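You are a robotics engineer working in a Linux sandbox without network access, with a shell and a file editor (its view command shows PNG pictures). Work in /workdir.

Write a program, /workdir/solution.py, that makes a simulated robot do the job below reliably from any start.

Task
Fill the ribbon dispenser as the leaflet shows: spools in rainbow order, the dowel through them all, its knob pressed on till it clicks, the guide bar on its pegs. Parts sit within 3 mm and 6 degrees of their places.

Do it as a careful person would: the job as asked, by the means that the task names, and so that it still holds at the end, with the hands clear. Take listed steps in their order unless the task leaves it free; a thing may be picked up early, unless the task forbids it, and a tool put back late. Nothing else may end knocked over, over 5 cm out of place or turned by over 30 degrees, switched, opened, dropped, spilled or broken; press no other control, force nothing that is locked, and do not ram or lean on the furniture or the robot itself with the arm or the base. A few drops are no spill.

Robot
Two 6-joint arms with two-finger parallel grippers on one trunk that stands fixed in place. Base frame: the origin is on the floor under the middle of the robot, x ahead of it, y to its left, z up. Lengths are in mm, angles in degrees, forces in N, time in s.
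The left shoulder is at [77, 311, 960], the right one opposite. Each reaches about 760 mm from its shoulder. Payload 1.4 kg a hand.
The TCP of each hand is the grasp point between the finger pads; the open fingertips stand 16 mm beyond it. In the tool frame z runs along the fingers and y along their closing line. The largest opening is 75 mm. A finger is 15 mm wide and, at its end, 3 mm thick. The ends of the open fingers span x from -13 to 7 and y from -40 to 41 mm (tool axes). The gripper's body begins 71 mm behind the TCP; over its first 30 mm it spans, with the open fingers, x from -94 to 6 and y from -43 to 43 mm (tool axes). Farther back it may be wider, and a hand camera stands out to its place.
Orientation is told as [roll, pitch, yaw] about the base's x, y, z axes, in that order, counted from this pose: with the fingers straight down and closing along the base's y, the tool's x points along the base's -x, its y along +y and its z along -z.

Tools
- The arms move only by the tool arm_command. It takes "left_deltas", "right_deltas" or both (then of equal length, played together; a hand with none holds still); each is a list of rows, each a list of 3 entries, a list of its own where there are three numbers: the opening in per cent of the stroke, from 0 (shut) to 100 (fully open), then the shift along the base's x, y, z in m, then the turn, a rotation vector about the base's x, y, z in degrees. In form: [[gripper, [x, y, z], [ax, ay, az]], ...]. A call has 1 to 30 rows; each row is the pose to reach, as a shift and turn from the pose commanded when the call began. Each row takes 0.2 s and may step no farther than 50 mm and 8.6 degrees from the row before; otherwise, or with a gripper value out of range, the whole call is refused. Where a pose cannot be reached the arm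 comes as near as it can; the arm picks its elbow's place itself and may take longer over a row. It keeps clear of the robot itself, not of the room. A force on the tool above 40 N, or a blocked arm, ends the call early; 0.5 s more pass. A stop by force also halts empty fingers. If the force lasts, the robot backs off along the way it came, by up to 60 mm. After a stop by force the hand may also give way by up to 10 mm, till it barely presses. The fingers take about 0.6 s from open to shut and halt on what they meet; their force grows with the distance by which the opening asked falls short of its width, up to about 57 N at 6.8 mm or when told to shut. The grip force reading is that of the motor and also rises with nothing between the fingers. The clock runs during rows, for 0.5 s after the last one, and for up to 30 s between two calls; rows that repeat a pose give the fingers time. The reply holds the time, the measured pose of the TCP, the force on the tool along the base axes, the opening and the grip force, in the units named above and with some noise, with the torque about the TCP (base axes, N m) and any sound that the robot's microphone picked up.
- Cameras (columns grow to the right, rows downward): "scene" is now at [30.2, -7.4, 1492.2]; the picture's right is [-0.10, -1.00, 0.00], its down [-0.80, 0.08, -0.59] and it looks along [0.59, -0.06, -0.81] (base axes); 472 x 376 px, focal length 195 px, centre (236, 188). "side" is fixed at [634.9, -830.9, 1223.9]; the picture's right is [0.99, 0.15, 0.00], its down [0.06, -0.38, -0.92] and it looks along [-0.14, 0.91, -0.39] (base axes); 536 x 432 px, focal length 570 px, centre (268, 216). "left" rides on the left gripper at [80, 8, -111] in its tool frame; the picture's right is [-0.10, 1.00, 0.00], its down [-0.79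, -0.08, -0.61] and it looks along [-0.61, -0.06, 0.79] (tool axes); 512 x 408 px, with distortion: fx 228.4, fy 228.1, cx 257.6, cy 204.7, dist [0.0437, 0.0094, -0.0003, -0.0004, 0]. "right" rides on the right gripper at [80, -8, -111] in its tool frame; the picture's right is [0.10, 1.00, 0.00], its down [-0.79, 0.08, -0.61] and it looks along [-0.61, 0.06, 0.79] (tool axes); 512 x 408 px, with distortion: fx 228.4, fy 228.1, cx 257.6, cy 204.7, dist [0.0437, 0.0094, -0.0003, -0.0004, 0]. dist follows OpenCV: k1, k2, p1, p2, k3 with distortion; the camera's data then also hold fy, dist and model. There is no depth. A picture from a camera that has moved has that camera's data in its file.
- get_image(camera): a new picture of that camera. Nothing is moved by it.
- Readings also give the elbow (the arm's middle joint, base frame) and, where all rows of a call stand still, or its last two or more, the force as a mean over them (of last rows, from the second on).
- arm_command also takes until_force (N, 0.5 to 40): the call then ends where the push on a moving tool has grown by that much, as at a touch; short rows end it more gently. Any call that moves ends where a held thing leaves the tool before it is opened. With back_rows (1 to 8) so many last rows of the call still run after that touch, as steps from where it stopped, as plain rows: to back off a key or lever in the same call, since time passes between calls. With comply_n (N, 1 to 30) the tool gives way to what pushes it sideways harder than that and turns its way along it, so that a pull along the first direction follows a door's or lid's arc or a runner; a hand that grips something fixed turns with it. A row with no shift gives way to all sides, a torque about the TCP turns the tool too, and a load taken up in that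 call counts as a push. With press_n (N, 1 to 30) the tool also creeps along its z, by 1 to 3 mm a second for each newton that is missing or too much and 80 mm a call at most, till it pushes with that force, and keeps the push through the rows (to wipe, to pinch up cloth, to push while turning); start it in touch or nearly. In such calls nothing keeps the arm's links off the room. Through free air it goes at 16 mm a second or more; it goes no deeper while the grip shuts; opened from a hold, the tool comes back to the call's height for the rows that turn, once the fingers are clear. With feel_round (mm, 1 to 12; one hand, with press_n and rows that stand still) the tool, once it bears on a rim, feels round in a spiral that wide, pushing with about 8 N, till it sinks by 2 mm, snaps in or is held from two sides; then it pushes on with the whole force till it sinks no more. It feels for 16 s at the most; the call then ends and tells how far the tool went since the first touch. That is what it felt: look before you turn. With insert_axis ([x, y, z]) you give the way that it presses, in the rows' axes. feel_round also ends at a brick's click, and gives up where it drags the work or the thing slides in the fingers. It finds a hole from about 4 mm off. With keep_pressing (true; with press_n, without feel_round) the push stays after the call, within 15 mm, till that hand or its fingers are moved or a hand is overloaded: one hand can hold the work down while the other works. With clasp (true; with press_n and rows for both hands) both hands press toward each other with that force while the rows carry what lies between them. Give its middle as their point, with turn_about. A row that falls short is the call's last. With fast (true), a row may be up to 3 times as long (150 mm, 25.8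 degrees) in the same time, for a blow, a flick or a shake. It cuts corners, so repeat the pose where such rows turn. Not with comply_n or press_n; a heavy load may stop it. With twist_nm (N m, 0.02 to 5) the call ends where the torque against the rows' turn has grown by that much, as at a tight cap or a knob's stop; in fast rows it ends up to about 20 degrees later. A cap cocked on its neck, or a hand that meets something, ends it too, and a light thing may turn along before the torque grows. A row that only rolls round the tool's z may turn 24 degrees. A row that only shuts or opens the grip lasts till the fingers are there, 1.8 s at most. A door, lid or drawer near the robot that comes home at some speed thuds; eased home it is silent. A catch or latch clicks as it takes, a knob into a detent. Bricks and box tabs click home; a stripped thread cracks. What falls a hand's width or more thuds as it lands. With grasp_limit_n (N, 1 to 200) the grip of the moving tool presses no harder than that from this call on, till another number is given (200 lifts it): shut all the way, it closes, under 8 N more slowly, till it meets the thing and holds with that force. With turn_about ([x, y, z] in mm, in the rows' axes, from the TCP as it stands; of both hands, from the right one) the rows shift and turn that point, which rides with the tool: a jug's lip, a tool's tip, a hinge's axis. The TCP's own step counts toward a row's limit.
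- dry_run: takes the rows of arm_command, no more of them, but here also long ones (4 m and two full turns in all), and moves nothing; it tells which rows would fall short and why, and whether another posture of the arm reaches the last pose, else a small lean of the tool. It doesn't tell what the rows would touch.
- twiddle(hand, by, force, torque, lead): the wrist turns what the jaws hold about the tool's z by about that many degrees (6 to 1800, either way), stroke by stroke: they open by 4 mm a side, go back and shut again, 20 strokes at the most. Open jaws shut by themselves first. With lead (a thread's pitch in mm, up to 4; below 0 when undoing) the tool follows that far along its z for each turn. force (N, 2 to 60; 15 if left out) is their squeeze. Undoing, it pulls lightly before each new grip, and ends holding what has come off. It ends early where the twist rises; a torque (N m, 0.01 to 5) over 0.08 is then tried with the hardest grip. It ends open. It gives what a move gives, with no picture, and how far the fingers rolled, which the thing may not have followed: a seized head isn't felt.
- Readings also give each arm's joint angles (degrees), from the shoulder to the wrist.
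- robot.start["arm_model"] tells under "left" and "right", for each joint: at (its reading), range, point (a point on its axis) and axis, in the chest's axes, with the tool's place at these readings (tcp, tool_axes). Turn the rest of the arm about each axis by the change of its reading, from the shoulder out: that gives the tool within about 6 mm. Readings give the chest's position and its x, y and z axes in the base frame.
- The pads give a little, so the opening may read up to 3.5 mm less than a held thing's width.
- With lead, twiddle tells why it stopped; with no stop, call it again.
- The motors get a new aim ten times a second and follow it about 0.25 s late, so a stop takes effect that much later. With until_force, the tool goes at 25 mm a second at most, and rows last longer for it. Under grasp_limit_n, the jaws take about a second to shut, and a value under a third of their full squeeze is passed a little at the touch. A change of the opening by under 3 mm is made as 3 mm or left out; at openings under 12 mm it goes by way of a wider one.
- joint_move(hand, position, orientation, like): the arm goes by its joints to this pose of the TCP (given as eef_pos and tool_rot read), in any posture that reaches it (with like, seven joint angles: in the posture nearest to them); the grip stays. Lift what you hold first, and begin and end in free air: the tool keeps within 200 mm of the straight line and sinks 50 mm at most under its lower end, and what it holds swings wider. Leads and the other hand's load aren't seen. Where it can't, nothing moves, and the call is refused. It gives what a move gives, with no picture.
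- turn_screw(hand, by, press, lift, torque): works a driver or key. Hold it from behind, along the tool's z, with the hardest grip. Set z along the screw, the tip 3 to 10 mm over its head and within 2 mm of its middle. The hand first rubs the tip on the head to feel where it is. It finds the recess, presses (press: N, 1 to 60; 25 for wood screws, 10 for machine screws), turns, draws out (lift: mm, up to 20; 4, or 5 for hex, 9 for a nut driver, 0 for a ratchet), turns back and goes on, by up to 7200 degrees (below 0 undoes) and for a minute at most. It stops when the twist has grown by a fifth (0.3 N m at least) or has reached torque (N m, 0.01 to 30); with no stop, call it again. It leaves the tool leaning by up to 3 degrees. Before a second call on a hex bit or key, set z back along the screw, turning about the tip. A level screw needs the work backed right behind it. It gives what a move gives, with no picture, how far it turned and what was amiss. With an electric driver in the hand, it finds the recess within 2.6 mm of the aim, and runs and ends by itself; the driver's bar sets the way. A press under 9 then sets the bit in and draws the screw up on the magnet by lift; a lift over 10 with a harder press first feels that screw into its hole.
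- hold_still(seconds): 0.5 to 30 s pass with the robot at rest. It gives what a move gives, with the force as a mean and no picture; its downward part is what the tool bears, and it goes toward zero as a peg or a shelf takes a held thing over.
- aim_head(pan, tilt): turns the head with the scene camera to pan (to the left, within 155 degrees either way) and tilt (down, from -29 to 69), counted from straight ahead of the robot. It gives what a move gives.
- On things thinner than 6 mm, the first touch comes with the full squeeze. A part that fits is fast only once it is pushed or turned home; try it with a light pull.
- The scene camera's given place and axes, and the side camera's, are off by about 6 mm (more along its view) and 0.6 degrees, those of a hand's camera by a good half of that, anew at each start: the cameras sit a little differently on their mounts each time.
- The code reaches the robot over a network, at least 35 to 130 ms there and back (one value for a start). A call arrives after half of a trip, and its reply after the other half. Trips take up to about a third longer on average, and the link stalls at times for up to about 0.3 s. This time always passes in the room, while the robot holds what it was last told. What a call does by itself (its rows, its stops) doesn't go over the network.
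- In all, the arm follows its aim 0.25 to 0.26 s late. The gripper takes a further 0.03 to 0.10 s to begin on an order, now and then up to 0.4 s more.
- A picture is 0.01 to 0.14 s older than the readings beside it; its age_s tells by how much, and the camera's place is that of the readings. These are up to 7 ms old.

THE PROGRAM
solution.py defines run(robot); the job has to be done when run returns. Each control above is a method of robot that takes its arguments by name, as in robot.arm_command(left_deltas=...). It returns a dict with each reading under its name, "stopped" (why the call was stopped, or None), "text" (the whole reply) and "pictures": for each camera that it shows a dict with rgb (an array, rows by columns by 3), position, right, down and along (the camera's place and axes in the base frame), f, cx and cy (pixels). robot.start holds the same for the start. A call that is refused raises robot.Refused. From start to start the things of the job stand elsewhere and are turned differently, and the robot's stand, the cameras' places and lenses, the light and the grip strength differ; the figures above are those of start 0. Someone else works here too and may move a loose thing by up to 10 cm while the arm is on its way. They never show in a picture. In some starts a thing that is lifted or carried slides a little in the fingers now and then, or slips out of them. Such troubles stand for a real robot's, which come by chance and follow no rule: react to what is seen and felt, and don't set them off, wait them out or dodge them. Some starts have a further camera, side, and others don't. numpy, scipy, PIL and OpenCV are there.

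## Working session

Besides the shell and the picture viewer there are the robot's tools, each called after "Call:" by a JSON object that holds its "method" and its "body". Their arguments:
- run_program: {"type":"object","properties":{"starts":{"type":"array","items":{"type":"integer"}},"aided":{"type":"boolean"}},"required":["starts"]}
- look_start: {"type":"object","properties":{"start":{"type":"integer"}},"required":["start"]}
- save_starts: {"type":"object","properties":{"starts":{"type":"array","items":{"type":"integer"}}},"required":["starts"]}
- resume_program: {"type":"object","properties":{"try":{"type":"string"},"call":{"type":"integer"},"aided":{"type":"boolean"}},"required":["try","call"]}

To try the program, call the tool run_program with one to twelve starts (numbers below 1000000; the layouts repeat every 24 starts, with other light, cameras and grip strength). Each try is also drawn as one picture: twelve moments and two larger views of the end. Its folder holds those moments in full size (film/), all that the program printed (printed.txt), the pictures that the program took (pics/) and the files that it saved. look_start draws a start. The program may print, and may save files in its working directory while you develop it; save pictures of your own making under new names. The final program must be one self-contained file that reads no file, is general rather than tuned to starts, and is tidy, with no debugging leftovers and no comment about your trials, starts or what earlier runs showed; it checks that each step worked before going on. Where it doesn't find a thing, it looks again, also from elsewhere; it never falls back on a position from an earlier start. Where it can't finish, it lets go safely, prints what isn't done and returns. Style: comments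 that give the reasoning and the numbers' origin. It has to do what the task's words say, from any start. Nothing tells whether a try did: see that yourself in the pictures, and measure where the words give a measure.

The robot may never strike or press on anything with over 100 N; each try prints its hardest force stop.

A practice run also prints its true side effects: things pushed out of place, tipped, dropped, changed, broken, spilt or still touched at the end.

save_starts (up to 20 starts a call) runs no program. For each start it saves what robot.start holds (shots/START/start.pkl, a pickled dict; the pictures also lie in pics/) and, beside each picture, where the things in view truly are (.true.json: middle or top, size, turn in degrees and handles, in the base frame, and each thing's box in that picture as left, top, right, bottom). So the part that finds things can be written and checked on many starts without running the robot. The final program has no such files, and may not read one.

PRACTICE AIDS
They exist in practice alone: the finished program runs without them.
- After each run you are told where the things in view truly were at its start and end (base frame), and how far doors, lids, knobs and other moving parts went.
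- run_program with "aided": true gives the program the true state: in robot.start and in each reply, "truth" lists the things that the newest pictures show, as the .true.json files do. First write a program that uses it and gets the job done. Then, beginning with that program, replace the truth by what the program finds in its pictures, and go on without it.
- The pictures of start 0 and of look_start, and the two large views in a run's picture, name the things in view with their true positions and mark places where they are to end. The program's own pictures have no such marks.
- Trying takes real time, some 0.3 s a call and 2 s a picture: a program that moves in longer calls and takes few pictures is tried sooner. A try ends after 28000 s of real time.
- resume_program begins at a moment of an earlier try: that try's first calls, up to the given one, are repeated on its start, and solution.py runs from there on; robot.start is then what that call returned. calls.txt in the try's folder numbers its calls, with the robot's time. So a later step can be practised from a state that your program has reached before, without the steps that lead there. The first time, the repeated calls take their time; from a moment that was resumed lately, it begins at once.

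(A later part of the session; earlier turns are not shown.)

```bash
cd /workdir && cut -c1-190 runs/012_start0/log.txt | sed -n '11,200p' | grep -v "^ *File\|^    "
```

```text
164   364s seat_for dowel held [-4.8 -0.   7.4] axis [ 0.94  0.   -0.34] seat [102.  11.  37.]
165   364s look#2 r ('dowel',) cra 0.88/17, bar 0.72/111, dow 0.90/39 (0.6s)
167   368s look#3 r ('dowel',) cra 0.71/28, dow 0.84/37 (0.5s)
169   373s look#4 l ('cradle', 'dowel') cra 0.95/165, red 0.90/42, ora 0.85/40, yel 0.65/48, gre 0.62/52, blu 0.74/73, pur 0.97/62, bar 1.00/106, dow 0.72/149 (1.5s)
169   373s watch dowel out 232.4 org [-2.2 29.5] tip [-2.3 29.1] sd [0.54 0.35] cradle [545.6  46.6] TRUE [232.5  -1.4  29.8]
170   376s slide r err [-1.4  0.9  0.1] 0.1° F [-0.9 -1.4  0.1]
171   376s look#5 r ('dowel',) cra 1.00/16, dow 0.65/37 (1.0s)
172   376s look#6 l ('cradle', 'dowel') cra 0.93/170, red 0.89/37, ora 0.73/52, yel 0.62/45, gre 0.63/54, blu 0.77/78, pur 0.96/53, bar 1.00/106, dow 0.54/149 (2.1s)
172   376s watch dowel out 206.4 org [-1.9  0.1] tip [-2.3 -0.1] sd [0.43 0.33] cradle [545.7  46.5] TRUE [206.3  -1.1  -0.2]
173   381s slide r err [-1.2  0.3  0.4] 0.3° F [-0.8  0.6 -0.3]
174   384s shake r dq [ 0.04 -0.14  0.04  0.09  0.04 -0.18] [-0.1  0.1  0.8]
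175   387s shake r dq [-0.02 -0.01  0.32 -0.15 -0.05 -0.04] [-1.5 -0.2 -1.1]
176   390s shake r dq [-0.07  0.08  0.2   0.06 -0.   -0.15] [-1.7 -0.7 -1.3]
177   393s shake r dq [ 0.01  0.12  0.18 -0.   -0.03 -0.04] [-1.5  0.  -1.5]
178   395s slide r err [-0.4 -0.6 -0.2] 0.2° F [-0.2  0.3  0.3]
182   404s look#7 l ('cradle', 'dowel') cra 0.91/173, red 0.89/38, ora 0.85/40, yel 0.88/40, gre 0.95/38, blu 0.93/41, pur 1.00/22, bar 0.98/194, dow 0.54/140 (1.4s)
182   404s watch dowel out 189.6 org [-0.7 -0.6] tip [-0.9 -1.4] sd [0.68 0.51] cradle [545.9  47. ] TRUE [189.2  -0.   -0.2]
183   412s nod r err [-1.5 -0.6 -0.7] 0.5°
184   412s look#8 l ('cradle', 'dowel') cra 0.93/176, red 0.87/31, ora 0.86/37, yel 0.84/38, gre 0.94/35, blu 0.95/40, pur 1.00/22, bar 0.99/194 !125, dow 0.57/124, kno 1.00/15 (1.6s)
184   412s watch dowel out 177.8 org [ 6.8 -0.8] tip [ 1.5 -3.1] sd [0.79 0.61] cradle [543.5  47. ] TRUE [178.3   4.1  -0.2]
185   416s slide r err [ 0.6 -0.2 -0.2] 0.4° F [ 1.3 -0.5 -0.8]
187   419s look#9 l ('cradle', 'dowel') cra 0.96/157, red 1.00/27, ora 0.86/28, yel 0.91/33, gre 0.93/29, blu 1.00/33, pur 1.00/22, bar 0.98/114, dow 0.68/81 (2.3s)
187   419s watch dowel out 125.4 org [ 1.  -0.6] tip [ 0.6 -1.2] sd [0.98 0.62] cradle [543.5  47.5] TRUE [126.1  -0.3  -0.2]
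188   423s slide r err [ 0.2 -0.4 -0.2] 0.3° F [-1.  -0.4  1.5]
189   423s look#10 l ('cradle', 'dowel') cra 0.95/146, red 0.96/25, ora 0.93/30, yel 0.85/33, gre 0.93/30, blu 1.00/34, pur 1.00/22, bar 0.94/117, dow 0.92/38 (2.0s)
189   423s watch dowel out 75.2 org [ 0.7 -0.3] tip [ 0.3 -1.4] sd [1.13 0.84] cradle [543.4  47.4] TRUE [75.8 -0.9  0.8]
190   428s slide r err [-0.4 -1.7 -0.6] 0.4° F [-1.8 -1.5 -0.2]
195   443s look#11 l ('cradle', 'dowel') cra 0.92/155, ora 0.81/26, yel 0.54/48, gre 0.75/88, blu 0.86/72 !16, pur 0.95/66, bar 0.99/164, dow 0.62/24 (2.1s)
195   443s watch dowel out 28.7 org [ 0.2 -0.5] tip [-0.1 -1.3] sd [1.27 1.18] cradle [543.1  48.5] TRUE [28.6 -1.4 -0.2]
196   452s nod r err [-1.2 -1.1 -1.2] 0.4°
198   455s look#12 l ('cradle', 'dowel') cra 0.78/143, red 0.86/22, ora 0.85/59, yel 0.86/58, gre 0.91/57, blu 0.73/93, pur 0.84/69, bar 0.99/193 !23 MISS dowel (1.9s)
198   455s watch dowel out 17.8 org [-0.7 -1.1] tip [-1.  -1.6] sd [1.38 1.63] cradle [543.4  48.2] TRUE [19.2 -1.4 -0.2]
199   463s nod r err [-2.3 -2.2 -0.1] 0.7°
203   472s look#13 l ('cradle', 'dowel') cra 0.84/190, red 0.97/34, ora 0.95/37, yel 0.87/31, gre 0.88/34, blu 0.93/29, pur 0.93/29, bar 0.69/155 MISS dowel (1.7s)
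203   472s watch dowel out 9.5 org [ 0.5 -0.3] tip [ 3.1 -2.6] sd [1.5 2. ] cradle [541.4  49.7] TRUE [10.3 -0.  -0.2]
204   480s nod r err [-0.4 -3.2 -0. ] 0.5°
205   480s look#14 l ('cradle', 'dowel') cra 0.84/200, red 0.90/30, ora 1.00/35, yel 0.92/36, gre 0.94/31, blu 0.93/29, pur 0.96/27, bar 0.68/153 MISS dowel (1.5s)
205   480s watch dowel out 10.2 org [ 0.1 -0.1] tip [ 2.1 -1. ] sd [1.59 2.24] cradle [543.5  55.8] TRUE [11.3  0.3  0.8]
206   489s nod r err [-0.9 -3.1 -0.5] 0.7°
207   489s look#15 l ('cradle', 'dowel') cra 0.85/186, red 0.97/35, ora 0.97/39, yel 0.97/33, gre 0.93/29, blu 0.93/29, pur 1.00/29, bar 0.71/154 MISS dowel (1.4s)
207   489s watch dowel out 10.3 org [ 0.5 -0.5] tip [ 2.7 -2.6] sd [1.69 2.48] cradle [544.7  62.1] TRUE [10.3 -0.  -0.2]
208   497s nod r err [-0.4 -3.3 -0.2] 0.7°
209   497s look#16 l ('cradle', 'dowel') cra 0.87/175, red 0.93/46, ora 0.96/45, yel 0.97/34, gre 0.92/37, blu 0.94/31, pur 0.96/25, bar 0.71/156 MISS dowel (1.1s)
209   497s watch dowel out 10.7 org [ 0.4 -0.2] tip [ 2.1 -2.3] sd [1.78 2.69] cradle [546.7  68.7] TRUE [10.5 -0.3  0.8]
209   497s PRINT the dowel is stuck 11 mm short
209   497s seat_for dowel held [-5.2 -0.1  7.1] axis [ 0.94  0.01 -0.33] seat [102.  11.  37.]
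210   500s slide r err [ 1.1 -0.1 -1.1] 0.4° F [ 0.3 -0.1  0.1]
211   507s nod r err [-0.3 -2.9 -0. ] 0.7°
212   507s look#17 l ('cradle',) cra 0.90/166, red 0.87/52, ora 0.98/44, yel 1.00/35, gre 0.97/38, blu 0.93/29, pur 0.91/32, bar 0.75/155 (1.4s)
212   507s dowel out 9.9 org [-0.1 -0.1] tip [ 3.5 -2.2] sd [1.79 2.78] cradle [547.9  74.1] TRUE [10.2  0.7 -0.2]
212   507s PRINT trial 3 out 9.9 drag 5.6
213   510s slide r err [ 1.   0.  -1.3] 0.6° F [ 0.7  0.7 -0.1]
214   516s nod r err [ 0.7 -4.3  1.1] 1.0°
215   516s look#18 l ('cradle',) cra 0.82/155, red 0.90/49, ora 0.94/52, yel 0.82/40, gre 0.94/36, blu 0.93/30, pur 0.96/26, bar 0.73/154 (1.1s)
215   516s dowel out 10.4 org [1.1 1. ] tip [ 3.7 -2.2] sd [1.79 2.81] cradle [549.6  79.1] TRUE [10.7 -0.5 -0.2]
215   516s PRINT trial 2 out 10.4 drag 5.2
216   518s slide r err [ 0.2  0.2 -0.9] 0.4° F [-1.1 -0.4  0.4]
217   525s nod r err [-0.6 -3.2 -0.4] 0.6°
218   525s look#19 l ('cradle',) cra 0.87/145, red 0.84/45, ora 1.00/57, yel 0.82/44, gre 0.97/37, blu 0.97/30, pur 0.82/33, bar 0.77/152 (1.3s)
218   525s dowel out 10.9 org [ 0.  -0.4] tip [ 2.6 -2.2] sd [1.79 2.83] cradle [550.9  85. ] TRUE [10.7 -0.5  0.8]
218   525s PRINT trial 4 out 10.9 drag 6.1
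219   528s slide r err [ 0.8 -0.3 -1.3] 0.5° F [ 0.3  0.7 -0.1]
220   534s nod r err [ 0.9 -2.7  0. ] 0.8°
221   534s look#20 l ('cradle',) cra 0.88/141, red 0.91/34, ora 0.95/66, yel 0.91/43, gre 0.94/35, blu 1.00/27, pur 0.93/29, bar 0.76/152 (1.2s)
221   534s dowel out 10.1 org [ 0.6 -0. ] tip [ 2.7 -2.6] sd [1.8  2.84] cradle [553.1  90.9] TRUE [10.6  0.2 -0.2]
221   534s PRINT trial 3 out 10.1 drag 6.3
222   537s slide r err [ 1.2 -0.5 -1.4] 0.5° F [ 0.8  1.1 -0.1]
223   543s nod r err [ 0.3 -2.7 -0.2] 0.4°
224   543s look#21 l ('cradle',) cra 0.87/141, red 0.93/27, ora 0.95/66, yel 0.80/51, gre 0.95/40, blu 0.94/31, pur 0.94/31, bar 0.76/152 (1.1s)
224   543s dowel out 9.8 org [-0.  -0.3] tip [ 3.  -1.4] sd [1.81 2.85] cradle [554.7  96.4] TRUE [ 9.9 -1.1 -0.2]
224   543s PRINT trial 2 out 9.8 drag 5.7
225   546s slide r err [ 0.5 -0.4 -1.1] 0.3° F [ 0.6  0.4 -1.1]
225   546s PRINT Traceback (most recent call last):
<run_path>.Failed: the right hand is at the end of its reach

225   546s CHECKPOINT end
```

View /workdir/runs/012_start0/film.png

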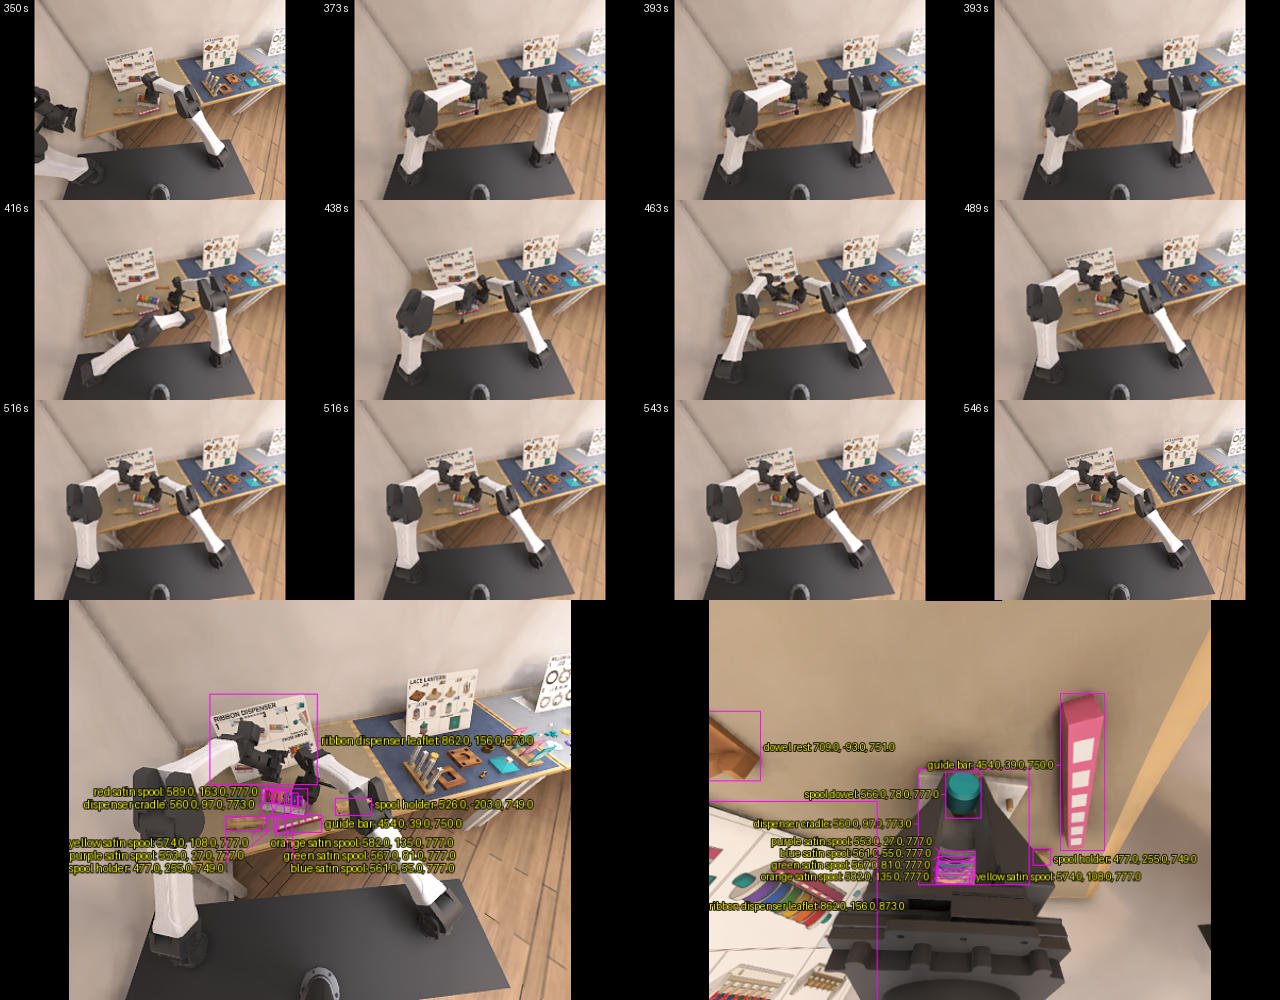

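```bash
cd /workdir && ls -la . s x runs && wc -l s/*.py x/*.py
```

```text
.:
total 468
drwxr-xr-x 10 agent agent   4096 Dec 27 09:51 .
drwxr-xr-x 22 root  root    4096 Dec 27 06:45 ..
-rw-r--r--  1 agent agent   1524 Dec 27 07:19 armfit.py
-rw-r--r--  1 agent agent  13379 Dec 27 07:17 ba.pkl
-rw-r--r--  1 agent agent   3228 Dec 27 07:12 ba.py
-rw-r--r--  1 agent agent  13362 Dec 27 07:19 ba2.pkl
-rw-r--r--  1 agent agent    671 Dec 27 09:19 build.py
-rw-r--r--  1 agent agent  10652 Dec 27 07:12 cams.pkl
-rw-r--r--  1 agent agent   3152 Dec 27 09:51 core.py
-rw-r--r--  1 agent agent    450 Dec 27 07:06 crop.py
-rw-r--r--  1 agent agent    621 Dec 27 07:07 dev.py
-rw-r--r--  1 agent agent   9225 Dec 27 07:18 devmodels.py
-rw-r--r--  1 agent agent    355 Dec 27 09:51 ed.py
-rw-r--r--  1 agent agent    756 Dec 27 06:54 kin0.py
-rw-r--r--  1 agent agent  49528 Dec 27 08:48 layouts.pkl
-rw-r--r--  1 agent agent    694 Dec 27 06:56 mont.py
drwxr-xr-x  2 agent agent   4096 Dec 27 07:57 old
drwxr-xr-x  2 agent agent   4096 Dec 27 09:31 pics
-rw-r--r--  1 agent agent   1765 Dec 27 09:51 res.py
drwxr-xr-x 23 agent agent   4096 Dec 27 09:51 runs
drwxr-xr-x  2 agent agent   4096 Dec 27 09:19 s
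drwxr-xr-x 26 agent agent   4096 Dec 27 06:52 shots
-rw-r--r--  1 agent agent 263629 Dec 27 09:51 solution.py
drwxr-xr-x  2 agent agent   4096 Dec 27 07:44 src
drwxr-xr-x  3 agent agent   4096 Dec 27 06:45 start0
-rw-r--r--  1 agent agent   1305 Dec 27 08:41 t.py
-rw-r--r--  1 agent agent    639 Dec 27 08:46 t2.py
-rw-r--r--  1 agent agent    960 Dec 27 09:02 t3.py
-rw-r--r--  1 agent agent    866 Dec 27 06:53 tab.py
-rw-r--r--  1 agent agent   1165 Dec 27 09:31 v.py
drwxr-xr-x  2 agent agent   4096 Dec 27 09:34 x

runs:
total 92
drwxr-xr-x 23 agent agent 4096 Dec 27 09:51 .
drwxr-xr-x 10 agent agent 4096 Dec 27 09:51 ..
drwxr-xr-x  3 agent agent 4096 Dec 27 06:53 003_start2
drwxr-xr-x  4 agent agent 4096 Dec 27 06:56 004_start0
drwxr-xr-x  4 agent agent 4096 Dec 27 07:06 005_start0
drwxr-xr-x  4 agent agent 4096 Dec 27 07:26 006_start0
drwxr-xr-x  4 agent agent 4096 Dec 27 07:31 007_start0
drwxr-xr-x  4 agent agent 4096 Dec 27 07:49 008_start0
drwxr-xr-x  4 agent agent 4096 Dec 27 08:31 009_start1
drwxr-xr-x  4 agent agent 4096 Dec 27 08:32 009_start16
drwxr-xr-x  4 agent agent 4096 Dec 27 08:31 009_start19
drwxr-xr-x  4 agent agent 4096 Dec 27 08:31 009_start2
drwxr-xr-x  4 agent agent 4096 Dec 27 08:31 009_start3
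drwxr-xr-x  4 agent agent 4096 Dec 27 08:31 009_start4
drwxr-xr-x  4 agent agent 4096 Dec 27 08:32 009_start5
drwxr-xr-x  4 agent agent 4096 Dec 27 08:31 009_start6
drwxr-xr-x  4 agent agent 4096 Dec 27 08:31 009_start8
drwxr-xr-x  4 agent agent 4096 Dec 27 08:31 009_start9
drwxr-xr-x  4 agent agent 4096 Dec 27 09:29 010_start0
drwxr-xr-x  4 agent agent 4096 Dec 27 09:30 010_start1
drwxr-xr-x  4 agent agent 4096 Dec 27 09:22 010_start3
drwxr-xr-x  4 agent agent 4096 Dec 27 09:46 011_start0
drwxr-xr-x  4 agent agent 4096 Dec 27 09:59 012_start0

s:
total 116
drwxr-xr-x  2 agent agent  4096 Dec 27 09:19 .
drwxr-xr-x 10 agent agent  4096 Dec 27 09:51 ..
-rw-r--r--  1 agent agent  6897 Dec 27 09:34 a_base.py
-rw-r--r--  1 agent agent 12760 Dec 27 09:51 b_shapes.py
-rw-r--r--  1 agent agent  7290 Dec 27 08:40 c_picture.py
-rw-r--r--  1 agent agent 26868 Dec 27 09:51 d_world.py
-rw-r--r--  1 agent agent  5153 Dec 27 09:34 e_rig.py
-rw-r--r--  1 agent agent  7734 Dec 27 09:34 f_room.py
-rw-r--r--  1 agent agent  5572 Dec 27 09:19 g_grasps.py
-rw-r--r--  1 agent agent 12395 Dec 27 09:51 h_hands.py
-rw-r--r--  1 agent agent  8176 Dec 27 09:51 i_job.py

x:
total 32
drwxr-xr-x  2 agent agent 4096 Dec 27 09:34 .
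drwxr-xr-x 10 agent agent 4096 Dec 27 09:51 ..
-rw-r--r--  1 agent agent 1045 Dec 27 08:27 collect.py
-rw-r--r--  1 agent agent 5474 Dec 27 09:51 dev.py
-rw-r--r--  1 agent agent 1025 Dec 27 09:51 dowel.py
-rw-r--r--  1 agent agent  543 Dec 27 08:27 log.py
-rw-r--r--  1 agent agent  270 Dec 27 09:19 spools.py
   173 s/a_base.py
   242 s/b_shapes.py
   128 s/c_picture.py
   448 s/d_world.py
    95 s/e_rig.py
   141 s/f_room.py
    93 s/g_grasps.py
   235 s/h_hands.py
   168 s/i_job.py
    21 x/collect.py
    76 x/dev.py
    20 x/dowel.py
    11 x/log.py
     6 x/spools.py
  1857 total
```

```bash
cd /workdir && cat s/a_base.py s/b_shapes.py
```

```text
"""Fill the ribbon dispenser: six spools, the dowel, its knob and the guide bar.

The arms' readings are off by millimetres and degrees, while the fits are about a millimetre wide.
So the program matches solid models of the parts to the hand cameras' pictures, and one Kalman
filter holds the places of the parts together with the errors of both arms. Every move is planned
in that filter's frame, and every step is looked at before the next begins.

Lengths are in mm and angles in degrees; a pose is a 4 x 4 matrix, and most functions take stacks.
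"""
import copy
import functools
import itertools

import cv2
import numpy as np
from scipy.spatial import ConvexHull
from scipy.spatial.transform import Rotation

X, Y, Z = np.eye(3)
TABLE_Z = 740.0


class Failed(Exception):
    """A step did not work; the message says what was seen or felt."""


# ---------------------------------------------------------------------------------------- poses

def norm(v):
    return np.linalg.norm(v, axis=-1)


def unit(v):
    return np.asarray(v, float) / (norm(v)[..., None] + 1e-12)


def pose(rotation=np.eye(3), place=(0, 0, 0)):
    place = np.asarray(place, float)
    T = np.zeros(np.broadcast_shapes(rotation.shape[:-2], place.shape[:-1]) + (4, 4))
    T[..., :3, :3], T[..., :3, 3], T[..., 3, 3] = rotation, place, 1
    return T


def shift(place):
    return pose(place=place)


def turn(vector, place=(0, 0, 0)):
    """The pose of a rotation vector."""
    vector = np.asarray(vector, float)
    matrix = Rotation.from_rotvec(vector.reshape(-1, 3), degrees=True).as_matrix()
    return pose(matrix.reshape(vector.shape + (3,)), place)


def turns(axis, angles):
    return turn(np.multiply.outer(np.asarray(angles, float), axis))


def turn_of(T):
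    vector = Rotation.from_matrix(T[..., :3, :3].reshape(-1, 3, 3)).as_rotvec(degrees=True)
    return vector.reshape(T.shape[:-2] + (3,))


def twist(six):
    """The pose of six numbers: a shift and a rotation vector."""
    return turn(six[..., 3:], six[..., :3])


def twist_of(T):
    return np.concatenate([T[..., :3, 3], turn_of(T)], -1)


def inv(T):
    back = np.swapaxes(T[..., :3, :3], -1, -2)
    return pose(back, -(back @ T[..., :3, 3:])[..., 0])


def apply(T, points):
    points = np.asarray(points, float)
    if points.ndim == 1:
        return T[..., :3, :3] @ points + T[..., :3, 3]
    return points @ np.swapaxes(T[..., :3, :3], -1, -2) + T[..., None, :3, 3]


def moved(T, by):
    """T shifted along the axes of the frame that it is given in."""
    return shift(by) @ T


def angle(a, b):
    return np.degrees(np.arccos(np.clip((unit(a) * unit(b)).sum(-1), -1, 1)))


# ----------------------------------------------------------------------------------------- arms
# The chain of robot.start["arm_model"] with all joints at zero, without its idle third joint.

SIDE = {'left': 1.0, 'right': -1.0}
OTHER = {'left': 'right', 'right': 'left'}
FOOT = {hand: np.array([60, 300 * side, 960]) for hand, side in SIDE.items()}
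JOINT_POINTS = np.array([[0, 0, 0], [20, 0, 0], [20, 0, 264], [-40, 0, 509], [-40, 0, 583], [-40, 0, 583.0]])
WRIST = np.array([-44, 0, -166.3])  # where the last two axes meet, in the tool frame
LOW = np.array([-148, -88, 16, -88, 2, -118.0])  # below 16 degrees the elbow is stretched straight
HIGH = np.array([173, 118, 175, 88, 178, 118.0])
FINGERS_DOWN = pose(np.diag([-1.0, 1.0, -1.0]))
# The hand cameras' given places and axes (right, down, along), in the tool frame.
LENS = {hand: turn(5.6 * side * Z, [80.3, 8 * side, -111.1]) @ turn(-37.75 * Y) @ turn(90 * Z) for hand, side in SIDE.items()}
# Friction holds each joint so many degrees behind its command (measured by moving to and fro).
LAG = np.array([0.22, 0.38, 0.25, 0.22, 0.3, 0.22])
# A joint's torque for each degree that it is held off its command (N m), from the readings under a push.
STIFFNESS = np.radians([80, 80, 80, 10, 10, 10])


def joint_axes(hand):
    return np.array([-SIDE[hand] * Z, Y, Y, Y, -SIDE[hand] * X, Y])


def links(hand, q):
    """How far each of the six links has moved from its place at zero."""
    steps = turn(q[..., None] * joint_axes(hand))
    points = FOOT[hand] + JOINT_POINTS
    steps[..., :3, 3] = points - (steps[..., :3, :3] @ points[..., None])[..., 0]
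    return np.stack(list(itertools.accumulate(np.moveaxis(steps, -3, 0), np.matmul)), -3)


def tool_at(hand, q):
    at_zero = turn(SIDE[hand] * 90 * X, FOOT[hand] + JOINT_POINTS[5]) @ shift(-WRIST)
    return links(hand, q)[..., 5, :, :] @ at_zero


def joint_places(hand, moves):
    return (moves[..., :3, :3] @ (FOOT[hand] + JOINT_POINTS)[..., None])[..., 0] + moves[..., :3, 3]


def joints_at(hand, T):
    """The joint angles for a pose, elbow up. Beyond its reach the elbow falls below its range."""
    side, x, z = SIDE[hand], T[..., :3, 0], T[..., :3, 2]
    wrist = apply(T, WRIST) - FOOT[hand]
    out = unit(wrist * [1, 1, 0])
    pitch = np.arctan2((z * out).sum(-1), z[..., 2]) % (2 * np.pi)
    far, high = (wrist * out).sum(-1) - 20 - 74 * np.sin(pitch), wrist[..., 2] - 74 * np.cos(pitch)
    upper, fore, crook, span = 264.0, np.hypot(245, 60), np.arctan2(60, 245), np.hypot(far, high)
    elbow = np.arccos(np.clip((span ** 2 - upper ** 2 - fore ** 2) / (2 * upper * fore), -1, 1))
    shoulder = np.arctan2(far, high) - np.arctan2(fore * np.sin(elbow), upper + fore * np.cos(elbow))
    unrolled = out * np.cos(pitch)[..., None] - Z * np.sin(pitch)[..., None]
    q = np.degrees(np.stack([
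        -side * np.arctan2(out[..., 1], out[..., 0]), shoulder, elbow + crook, pitch - shoulder - elbow - crook,
        np.arccos(np.clip(-side * (z * np.cross(Z, out)).sum(-1), -1, 1)),
        -side * np.arctan2((np.cross(unrolled, x) * z).sum(-1), (unrolled * x).sum(-1))], -1))
    q[..., 2] -= np.maximum(span - upper - fore, 0)
    return q


def leeway(q):
    """Degrees to the nearest joint limit. The elbow's count a third: near the stretch they are worth
    little reach. The wrist's last two axes fall in line at the ends of the fifth joint's range."""
    return (np.minimum(q - LOW, HIGH - q) * [1, 1, 0.33, 1, 0.5, 1]).min(-1)


def torques(hand, moves, point, force):
    """The torque on each joint (N m) of a force at a point."""
    axes = (moves[..., :3, :3] @ joint_axes(hand)[..., None])[..., 0]
    return (np.cross(point[..., None, :] - joint_places(hand, moves), force / 1000) * axes).sum(-1)


def joint_loads(hand, q):
    """Gravity's torque on each joint, from rough masses at the elbow, the wrist and the gripper."""
    moves = links(hand, q)
    places = joint_places(hand, moves)
    gripper = apply(moves[..., 5, :, :], FOOT[hand] + JOINT_POINTS[5] + [9, -66 * SIDE[hand], 0])
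    return sum(torques(hand, moves, place, -9.81 * kg * Z) * (np.arange(6) < joints)
               for place, kg, joints in ((places[..., 2, :], 1.3, 2), (places[..., 3, :], 1.15, 3), (gripper, 0.9, 6)))


# --------------------------------------------------------------------------------------- shapes
# A paint is known by its chroma (see chroma()), which shade and highlights change little.

RAINBOW = ['red', 'orange', 'yellow', 'green', 'blue', 'purple']
PAINTS = {'table': (0.1, 0.03), 'white': (0.035, 0), 'hole': (0.04, 0), 'black': (0.04, 0), 'wood': (0.2, 0.025),
          'teak': (0.26, -0.03), 'beech': (0.185, 0.035), 'teal': (-0.23, 0.245), 'pink': (0.19, -0.275),
          'red': (0.38, -0.32), 'orange': (0.41, -0.1), 'yellow': (0.37, 0.175), 'green': (0.07, 0.38),
          'blue': (-0.28, -0.1), 'purple': (-0.08, -0.245)}
PAINT = {name: i for i, name in enumerate(PAINTS)}
CHROMA = np.array(list(PAINTS.values()))


class Solid:
    """A convex body: what lies behind some planes and, if it has a round, within a cylinder."""

    def __init__(self, paint, planes, corners, round_=None):
        self.paint, self.planes, self.round = PAINT[paint], planes, round_
        self.middle = corners.mean(0)
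        self.size = norm(corners - self.middle).max()

    def depth(self, eye, rays):
        """How far each ray goes before it enters; infinite where it misses."""
        slope = rays @ self.planes[:, :3].T
        at = -(self.planes[:, :3] @ eye + self.planes[:, 3]) / np.where(slope == 0, 1e-12, slope)
        enter, leave = np.where(slope < 0, at, -np.inf).max(1), np.where(slope >= 0, at, np.inf).min(1)
        if self.round:
            across, centre, radius = self.round
            start, way = (eye - centre) * across, rays * across
            square = (way ** 2).sum(1) + 1e-12
            nearest = -(way @ start) / square
            half = np.sqrt(np.maximum(nearest ** 2 - (start @ start - radius ** 2) / square, 0))
            enter, leave = np.maximum(enter, nearest - half), np.minimum(leave, nearest + half)
        return np.where((enter < leave) & (enter > 0), enter, np.inf)

    def distance(self, points):
        """Negative inside; beyond a corner it tells less than the true distance, which is the safe side."""
        distance = (points @ self.planes[:, :3].T + self.planes[:, 3]).max(-1)
        if self.round:
            across, centre, radius = self.round
            distance = np.maximum(distance, norm((points - centre) * across) - radius)
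        return distance


class Shape:
    """Solids, and points every 3 mm on the edges that a picture may show."""

    def __init__(self):
        self.solids = []
        self.edges = np.zeros((0, 4, 3))  # point, direction, the normals of the two faces
        self.spines = np.zeros((0, 7))  # point on a cylinder's axis, the axis, the radius
        self.corners = np.zeros((0, 3))

    def skin(self):
        """Points on the surface, one in each cube of 7 mm."""
        sides = [self.spines[:, :3] + self.spines[:, 6:] * np.cross(self.spines[:, 3:6], way) for way in (Y, -Y, Z, -Z)]
        points = np.vstack([self.edges[:, 0], *sides])
        points = points[self.distance(points) > -0.1]
        return points[np.unique(points // 7, axis=0, return_index=True)[1]]

    def hull(self, paint, corners):
        corners = np.array(corners, float)
        hull = ConvexHull(corners)
        self.solids.append(Solid(paint, np.unique(hull.equations.round(6), axis=0), corners))
        self.corners = np.vstack([self.corners, corners])
        for i, k in np.ndindex(hull.neighbors.shape):
            j = hull.neighbors[i, k]
            one, two = hull.equations[[i, j], :3]
            if i < j and one @ two < 0.99:
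                a, b = corners[np.delete(hull.simplices[i], k)]
                self.add_edges([(a + (b - a) * t, unit(b - a), one, two) for t in self.spaced(norm(b - a))])
        return self

    def box(self, paint, x, y, z):
        return self.hull(paint, list(itertools.product(x, y, z)))

    def cylinder(self, paint, radius, ends, centre=(0, 0, 0), axis=X):
        centre, across = np.array(centre, float), np.roll(axis, 1)
        outward = turns(axis, 360 * self.spaced(max(2 * np.pi * radius, 36)))[:, :3, :3] @ across
        low, high = sorted(ends)
        rims = np.vstack([centre + radius * outward + end * axis for end in (low, high)])
        planes = np.array([[*axis, -high - centre @ axis], [*-axis, low + centre @ axis]])
        self.solids.append(Solid(paint, planes, rims, (1 - axis, centre, radius)))
        self.corners = np.vstack([self.corners, rims[::2]])
        for end, face in ((low, -axis), (high, axis)):
            self.add_edges([(centre + radius * out + end * axis, np.cross(axis, out), out, face) for out in outward])
        if high - low > 3:
            spine = [[*centre + (low + (high - low) * t) * axis, *axis, radius] for t in self.spaced(high - low)]
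            self.spines = np.vstack([self.spines, spine])
        return self

    def trough(self, paint, half_length, inner, outer, middle, floor):
        """Two rails along x whose slopes run from the inner (y, z) up to the outer one."""
        for side in (-1, 1):
            profile = [inner, outer, (inner[0], floor), (outer[0], floor)]
            self.hull(paint, [(x, middle + side * y, z) for x in (-half_length, half_length) for y, z in profile])
        return self

    def add_edges(self, edges):
        self.edges = np.concatenate([self.edges, edges])

    @staticmethod
    def spaced(length):
        count = max(1, round(length / 3))
        return (np.arange(count) + 0.5) / count

    def outline(self, eye):
        """Points and directions on the edges that face an eye, and on the cylinders' silhouettes."""
        facing = (self.edges[:, 2:] * unit(eye - self.edges[:, :1])).sum(-1).max(1) > 0.03
        centre, axis, radius = np.split(self.spines, [3, 6], axis=1)
        sight = eye - centre
        sight -= axis * (sight * axis).sum(1, keepdims=True)
        cos = np.minimum(radius / (norm(sight)[:, None] + 1e-9), 1)
        near, aside = centre + radius * cos * unit(sight), radius * np.sqrt(1 - cos ** 2) * np.cross(axis, unit(sight))
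        return (np.vstack([self.edges[facing, 0], near + aside, near - aside]),
                np.vstack([self.edges[facing, 1], axis, axis]))

    def distance(self, points, within=40.0):
        """Each point's distance from the shape, or `within` where it is more than that."""
        result = np.zeros(points.shape[:-1]) + within
        low, high = self.corners.min(0), self.corners.max(0)
        near = (np.abs(points - (low + high) / 2) - (high - low) / 2).max(-1) < within
        if near.any():
            points = points[near]
            result[near] = np.min([result[near]] + [solid.distance(points) for solid in self.solids], 0)
        return result


def cast(eye, rays, scene):
    """The depth, paint and owner's name of what each ray meets; scene maps names to (shape, pose)."""
    depth = (TABLE_Z - eye[2]) / np.minimum(rays[:, 2], -1e-3)
    paint, owner = np.zeros(len(rays), int), np.full(len(rays), 'table', object)
    mean = unit(rays.mean(0))
    spread = angle(rays, mean).max()
    for name, (shape, T) in scene.items():
        start, ways = apply(inv(T), eye), rays @ T[:3, :3]
        for solid in shape.solids:
            sight = solid.middle - start
            far = norm(sight)
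            if far > solid.size and angle(sight, mean @ T[:3, :3]) > spread + np.degrees(np.arcsin(solid.size / far)):
                continue
            near = np.flatnonzero(far ** 2 - (ways @ sight) ** 2 < solid.size ** 2)
            reached = solid.depth(start, ways[near])
            first = reached < depth[near]
            depth[near[first]], paint[near[first]], owner[near[first]] = reached[first], solid.paint, name
    return depth, paint, owner


# The kit's sizes were measured in close pictures from many sides. The cradle's frame lies on the
# table under its middle; x runs along the dowel to the viewer's right, y away from the pegs.
# Spools, dowel and knob have their axes along x; the dowel's origin is the middle of its head.
BORE = np.array([0, 11, 37.2])  # the line through the holes of the cradle's two end plates
PLATE = (82, 92)  # inner and outer face of an end plate
DOWEL_TIP = -206.0


def cradle_shape():
    shape = Shape().box('white', (-92, 92), (-45, 45), (0, 8)).trough('wood', 82, (9.9, 9.8), (22.8, 20), 11, 8)
    for side in (-1, 1):
        faces = side * np.array(PLATE)
        shape.box('white', faces, (-19, 41), (8, BORE[2])).cylinder('white', 30, faces, BORE)
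        shape.cylinder('hole', 5.35, faces + side * np.array([-0.05, 0.05]), BORE)
        shape.cylinder('wood', 3, (8, 17.7), (70 * side, -35, 0), Z)
    for x in range(-56, 57, 28):
        ridge = [(-2, 8), (2, 8), (2, 26.2), (0, 28.6), (-2, 26.2)]
        shape.hull('wood', [(x + dx, y, z) for y in (-9, 31) for dx, z in ridge])
    return shape


def spool_shape(colour):
    shape = Shape().cylinder(colour, 26, (-9.55, 9.55))
    for side in (-1, 1):
        shape.cylinder('white', 27, (side * 9.55, side * 11.1))
        for layer, (paint, radius) in enumerate([(colour, 20.65), ('white', 12.1), (colour, 7.1)], 1):
            shape.cylinder(paint, radius, (side * 11.1, side * (11.1 + 0.02 * layer)))
    return shape


def head_shape():
    """The knob and the dowel's head: 22 across, 20 long, with broken edges."""
    return Shape().cylinder('teal', 11, (-9, 9)).cylinder('teal', 10, (-9.9, 9.9))


def bar_shape():
    shape = Shape().box('pink', (-92, 92), (-8, 8), (-10, 10))
    for x in range(-70, 71, 28):
        shape.box('white', (x - 9.1, x + 9.1), (-5.1, 5.1), (9.98, 10.05))
    return shape


def rest_shape():
    """The dowel's rest, in the frame of the dowel that lies on it."""
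    shape = Shape().box('teak', (-166, -36), (-16, 16), (-19, -14))
    for x, side in itertools.product((-161, -41), (-1, 1)):
        profile = [(0, -14), (16, -14), (16, 2.6), (8, 2.6), (0, -5.4)]
        shape.hull('teak', [(x + dx, side * y, z) for dx in (-5, 5) for y, z in profile])
    return shape


SHAPES = {'cradle': cradle_shape(), **{colour: spool_shape(colour) for colour in RAINBOW}, 'bar': bar_shape(),
          'dowel': head_shape().cylinder('beech', 4.6, (-194, -9.9)).cylinder('beech', 3.55, (DOWEL_TIP, -194)),
          'knob': head_shape().cylinder('hole', 3.5, (9.9, 9.95))}
# What a part first lies in, in that part's frame: a spool's share of its holder, the dowel's rest.
HOLDER = Shape().box('wood', (-26, 26), (-26, 26), (-34, -31)).trough('wood', 26, (6.8, -31), (22.4, -16), 0, -32)
BEDS = {**{colour: HOLDER for colour in RAINBOW}, 'dowel': rest_shape()}
PLATFORM = Shape().box('black', (-90, 162), (-440, 440), (797, 860))  # the slab that carries the arms

# Where the leaflet puts each part, in the cradle's frame. A spool lies 0.8 mm below the plates' holes.
HOMES = {**{colour: shift(BORE + [28 * i - 70, 0, -0.8]) for i, colour in enumerate(RAINBOW)},
         'dowel': shift(BORE + 102 * X), 'knob': shift(BORE - 102 * X), 'bar': shift([0, -35, 18])}

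# A finger is a wedge. At each z of the tool: its back edge, its front edge (x) and its thickness.
FINGER = np.array([[16, -7, 2, 2.0], [9, -13, 6.5, 3], [0, -19.5, 6.5, 4.5], [-20, -32, 6.5, 9], [-46, -52, 6.5, 21],
                   [-68, -92, 6.5, 21]])
# Its outline as the hand's own camera sees it: x, y beyond the inner face, z.
FINGER_OUTLINE = np.array([[-44.2, 0, -40], [-31.6, 0, -20], [-19.3, 0, 0], [-10.3, 0, 10], [-7, 0.3, 15.6], [2, 1.2, 18.3],
                           [6.5, 1.7, 10], [6.5, 3.2, 0], [6.5, 7.7, -20], [6.5, 19.7, -46]])
STROKE = 75.0


@functools.lru_cache(maxsize=100)
def gripper_shape(opening):
    shape = Shape().box('black', (-94, 8), (-45, 45), (-101, -68)).cylinder('black', 32, (-200, -101), (-44, 0, 0), Z)
    for side, levels in itertools.product((-1, 1), zip(FINGER, FINGER[1:])):
        shape.hull('black', [(x, side * (opening / 2 + y), z) for z, back, front, thick in levels
                             for x in (back, front) for y in (0, thick)])
    return shape.box('black', (-20, 98), (-22, 22), (-150, -112))


@functools.lru_cache(maxsize=100)
def gripper_balls(opening):
    """Points with radii (the fourth column) that cover the gripper, closest at the fingertips."""
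    balls = []
    for z in (16, 12, 8, 3, -3, -10, -20, -32, -46, -66):
        back, front, thick = (np.interp(-z, -FINGER[:, 0], FINGER[:, i]) for i in (1, 2, 3))
        for x in np.linspace(back, front, 3 if z > 5 else 4):
            balls += [(x, side * (opening / 2 + y), z, 0) for side in (-1, 1) for y in (0, thick)]
    balls += [(x, y, -80, 16) for x in (-80, -56, -32, -8) for y in (-30, 0, 30)]
    balls += [(-44, 0, z, 40) for z in (-115, -166)] + [(x, 0, -135, 10) for x in (10, 35, 60)]
    return np.array(balls + [(86, 0, -122, 28)])
```

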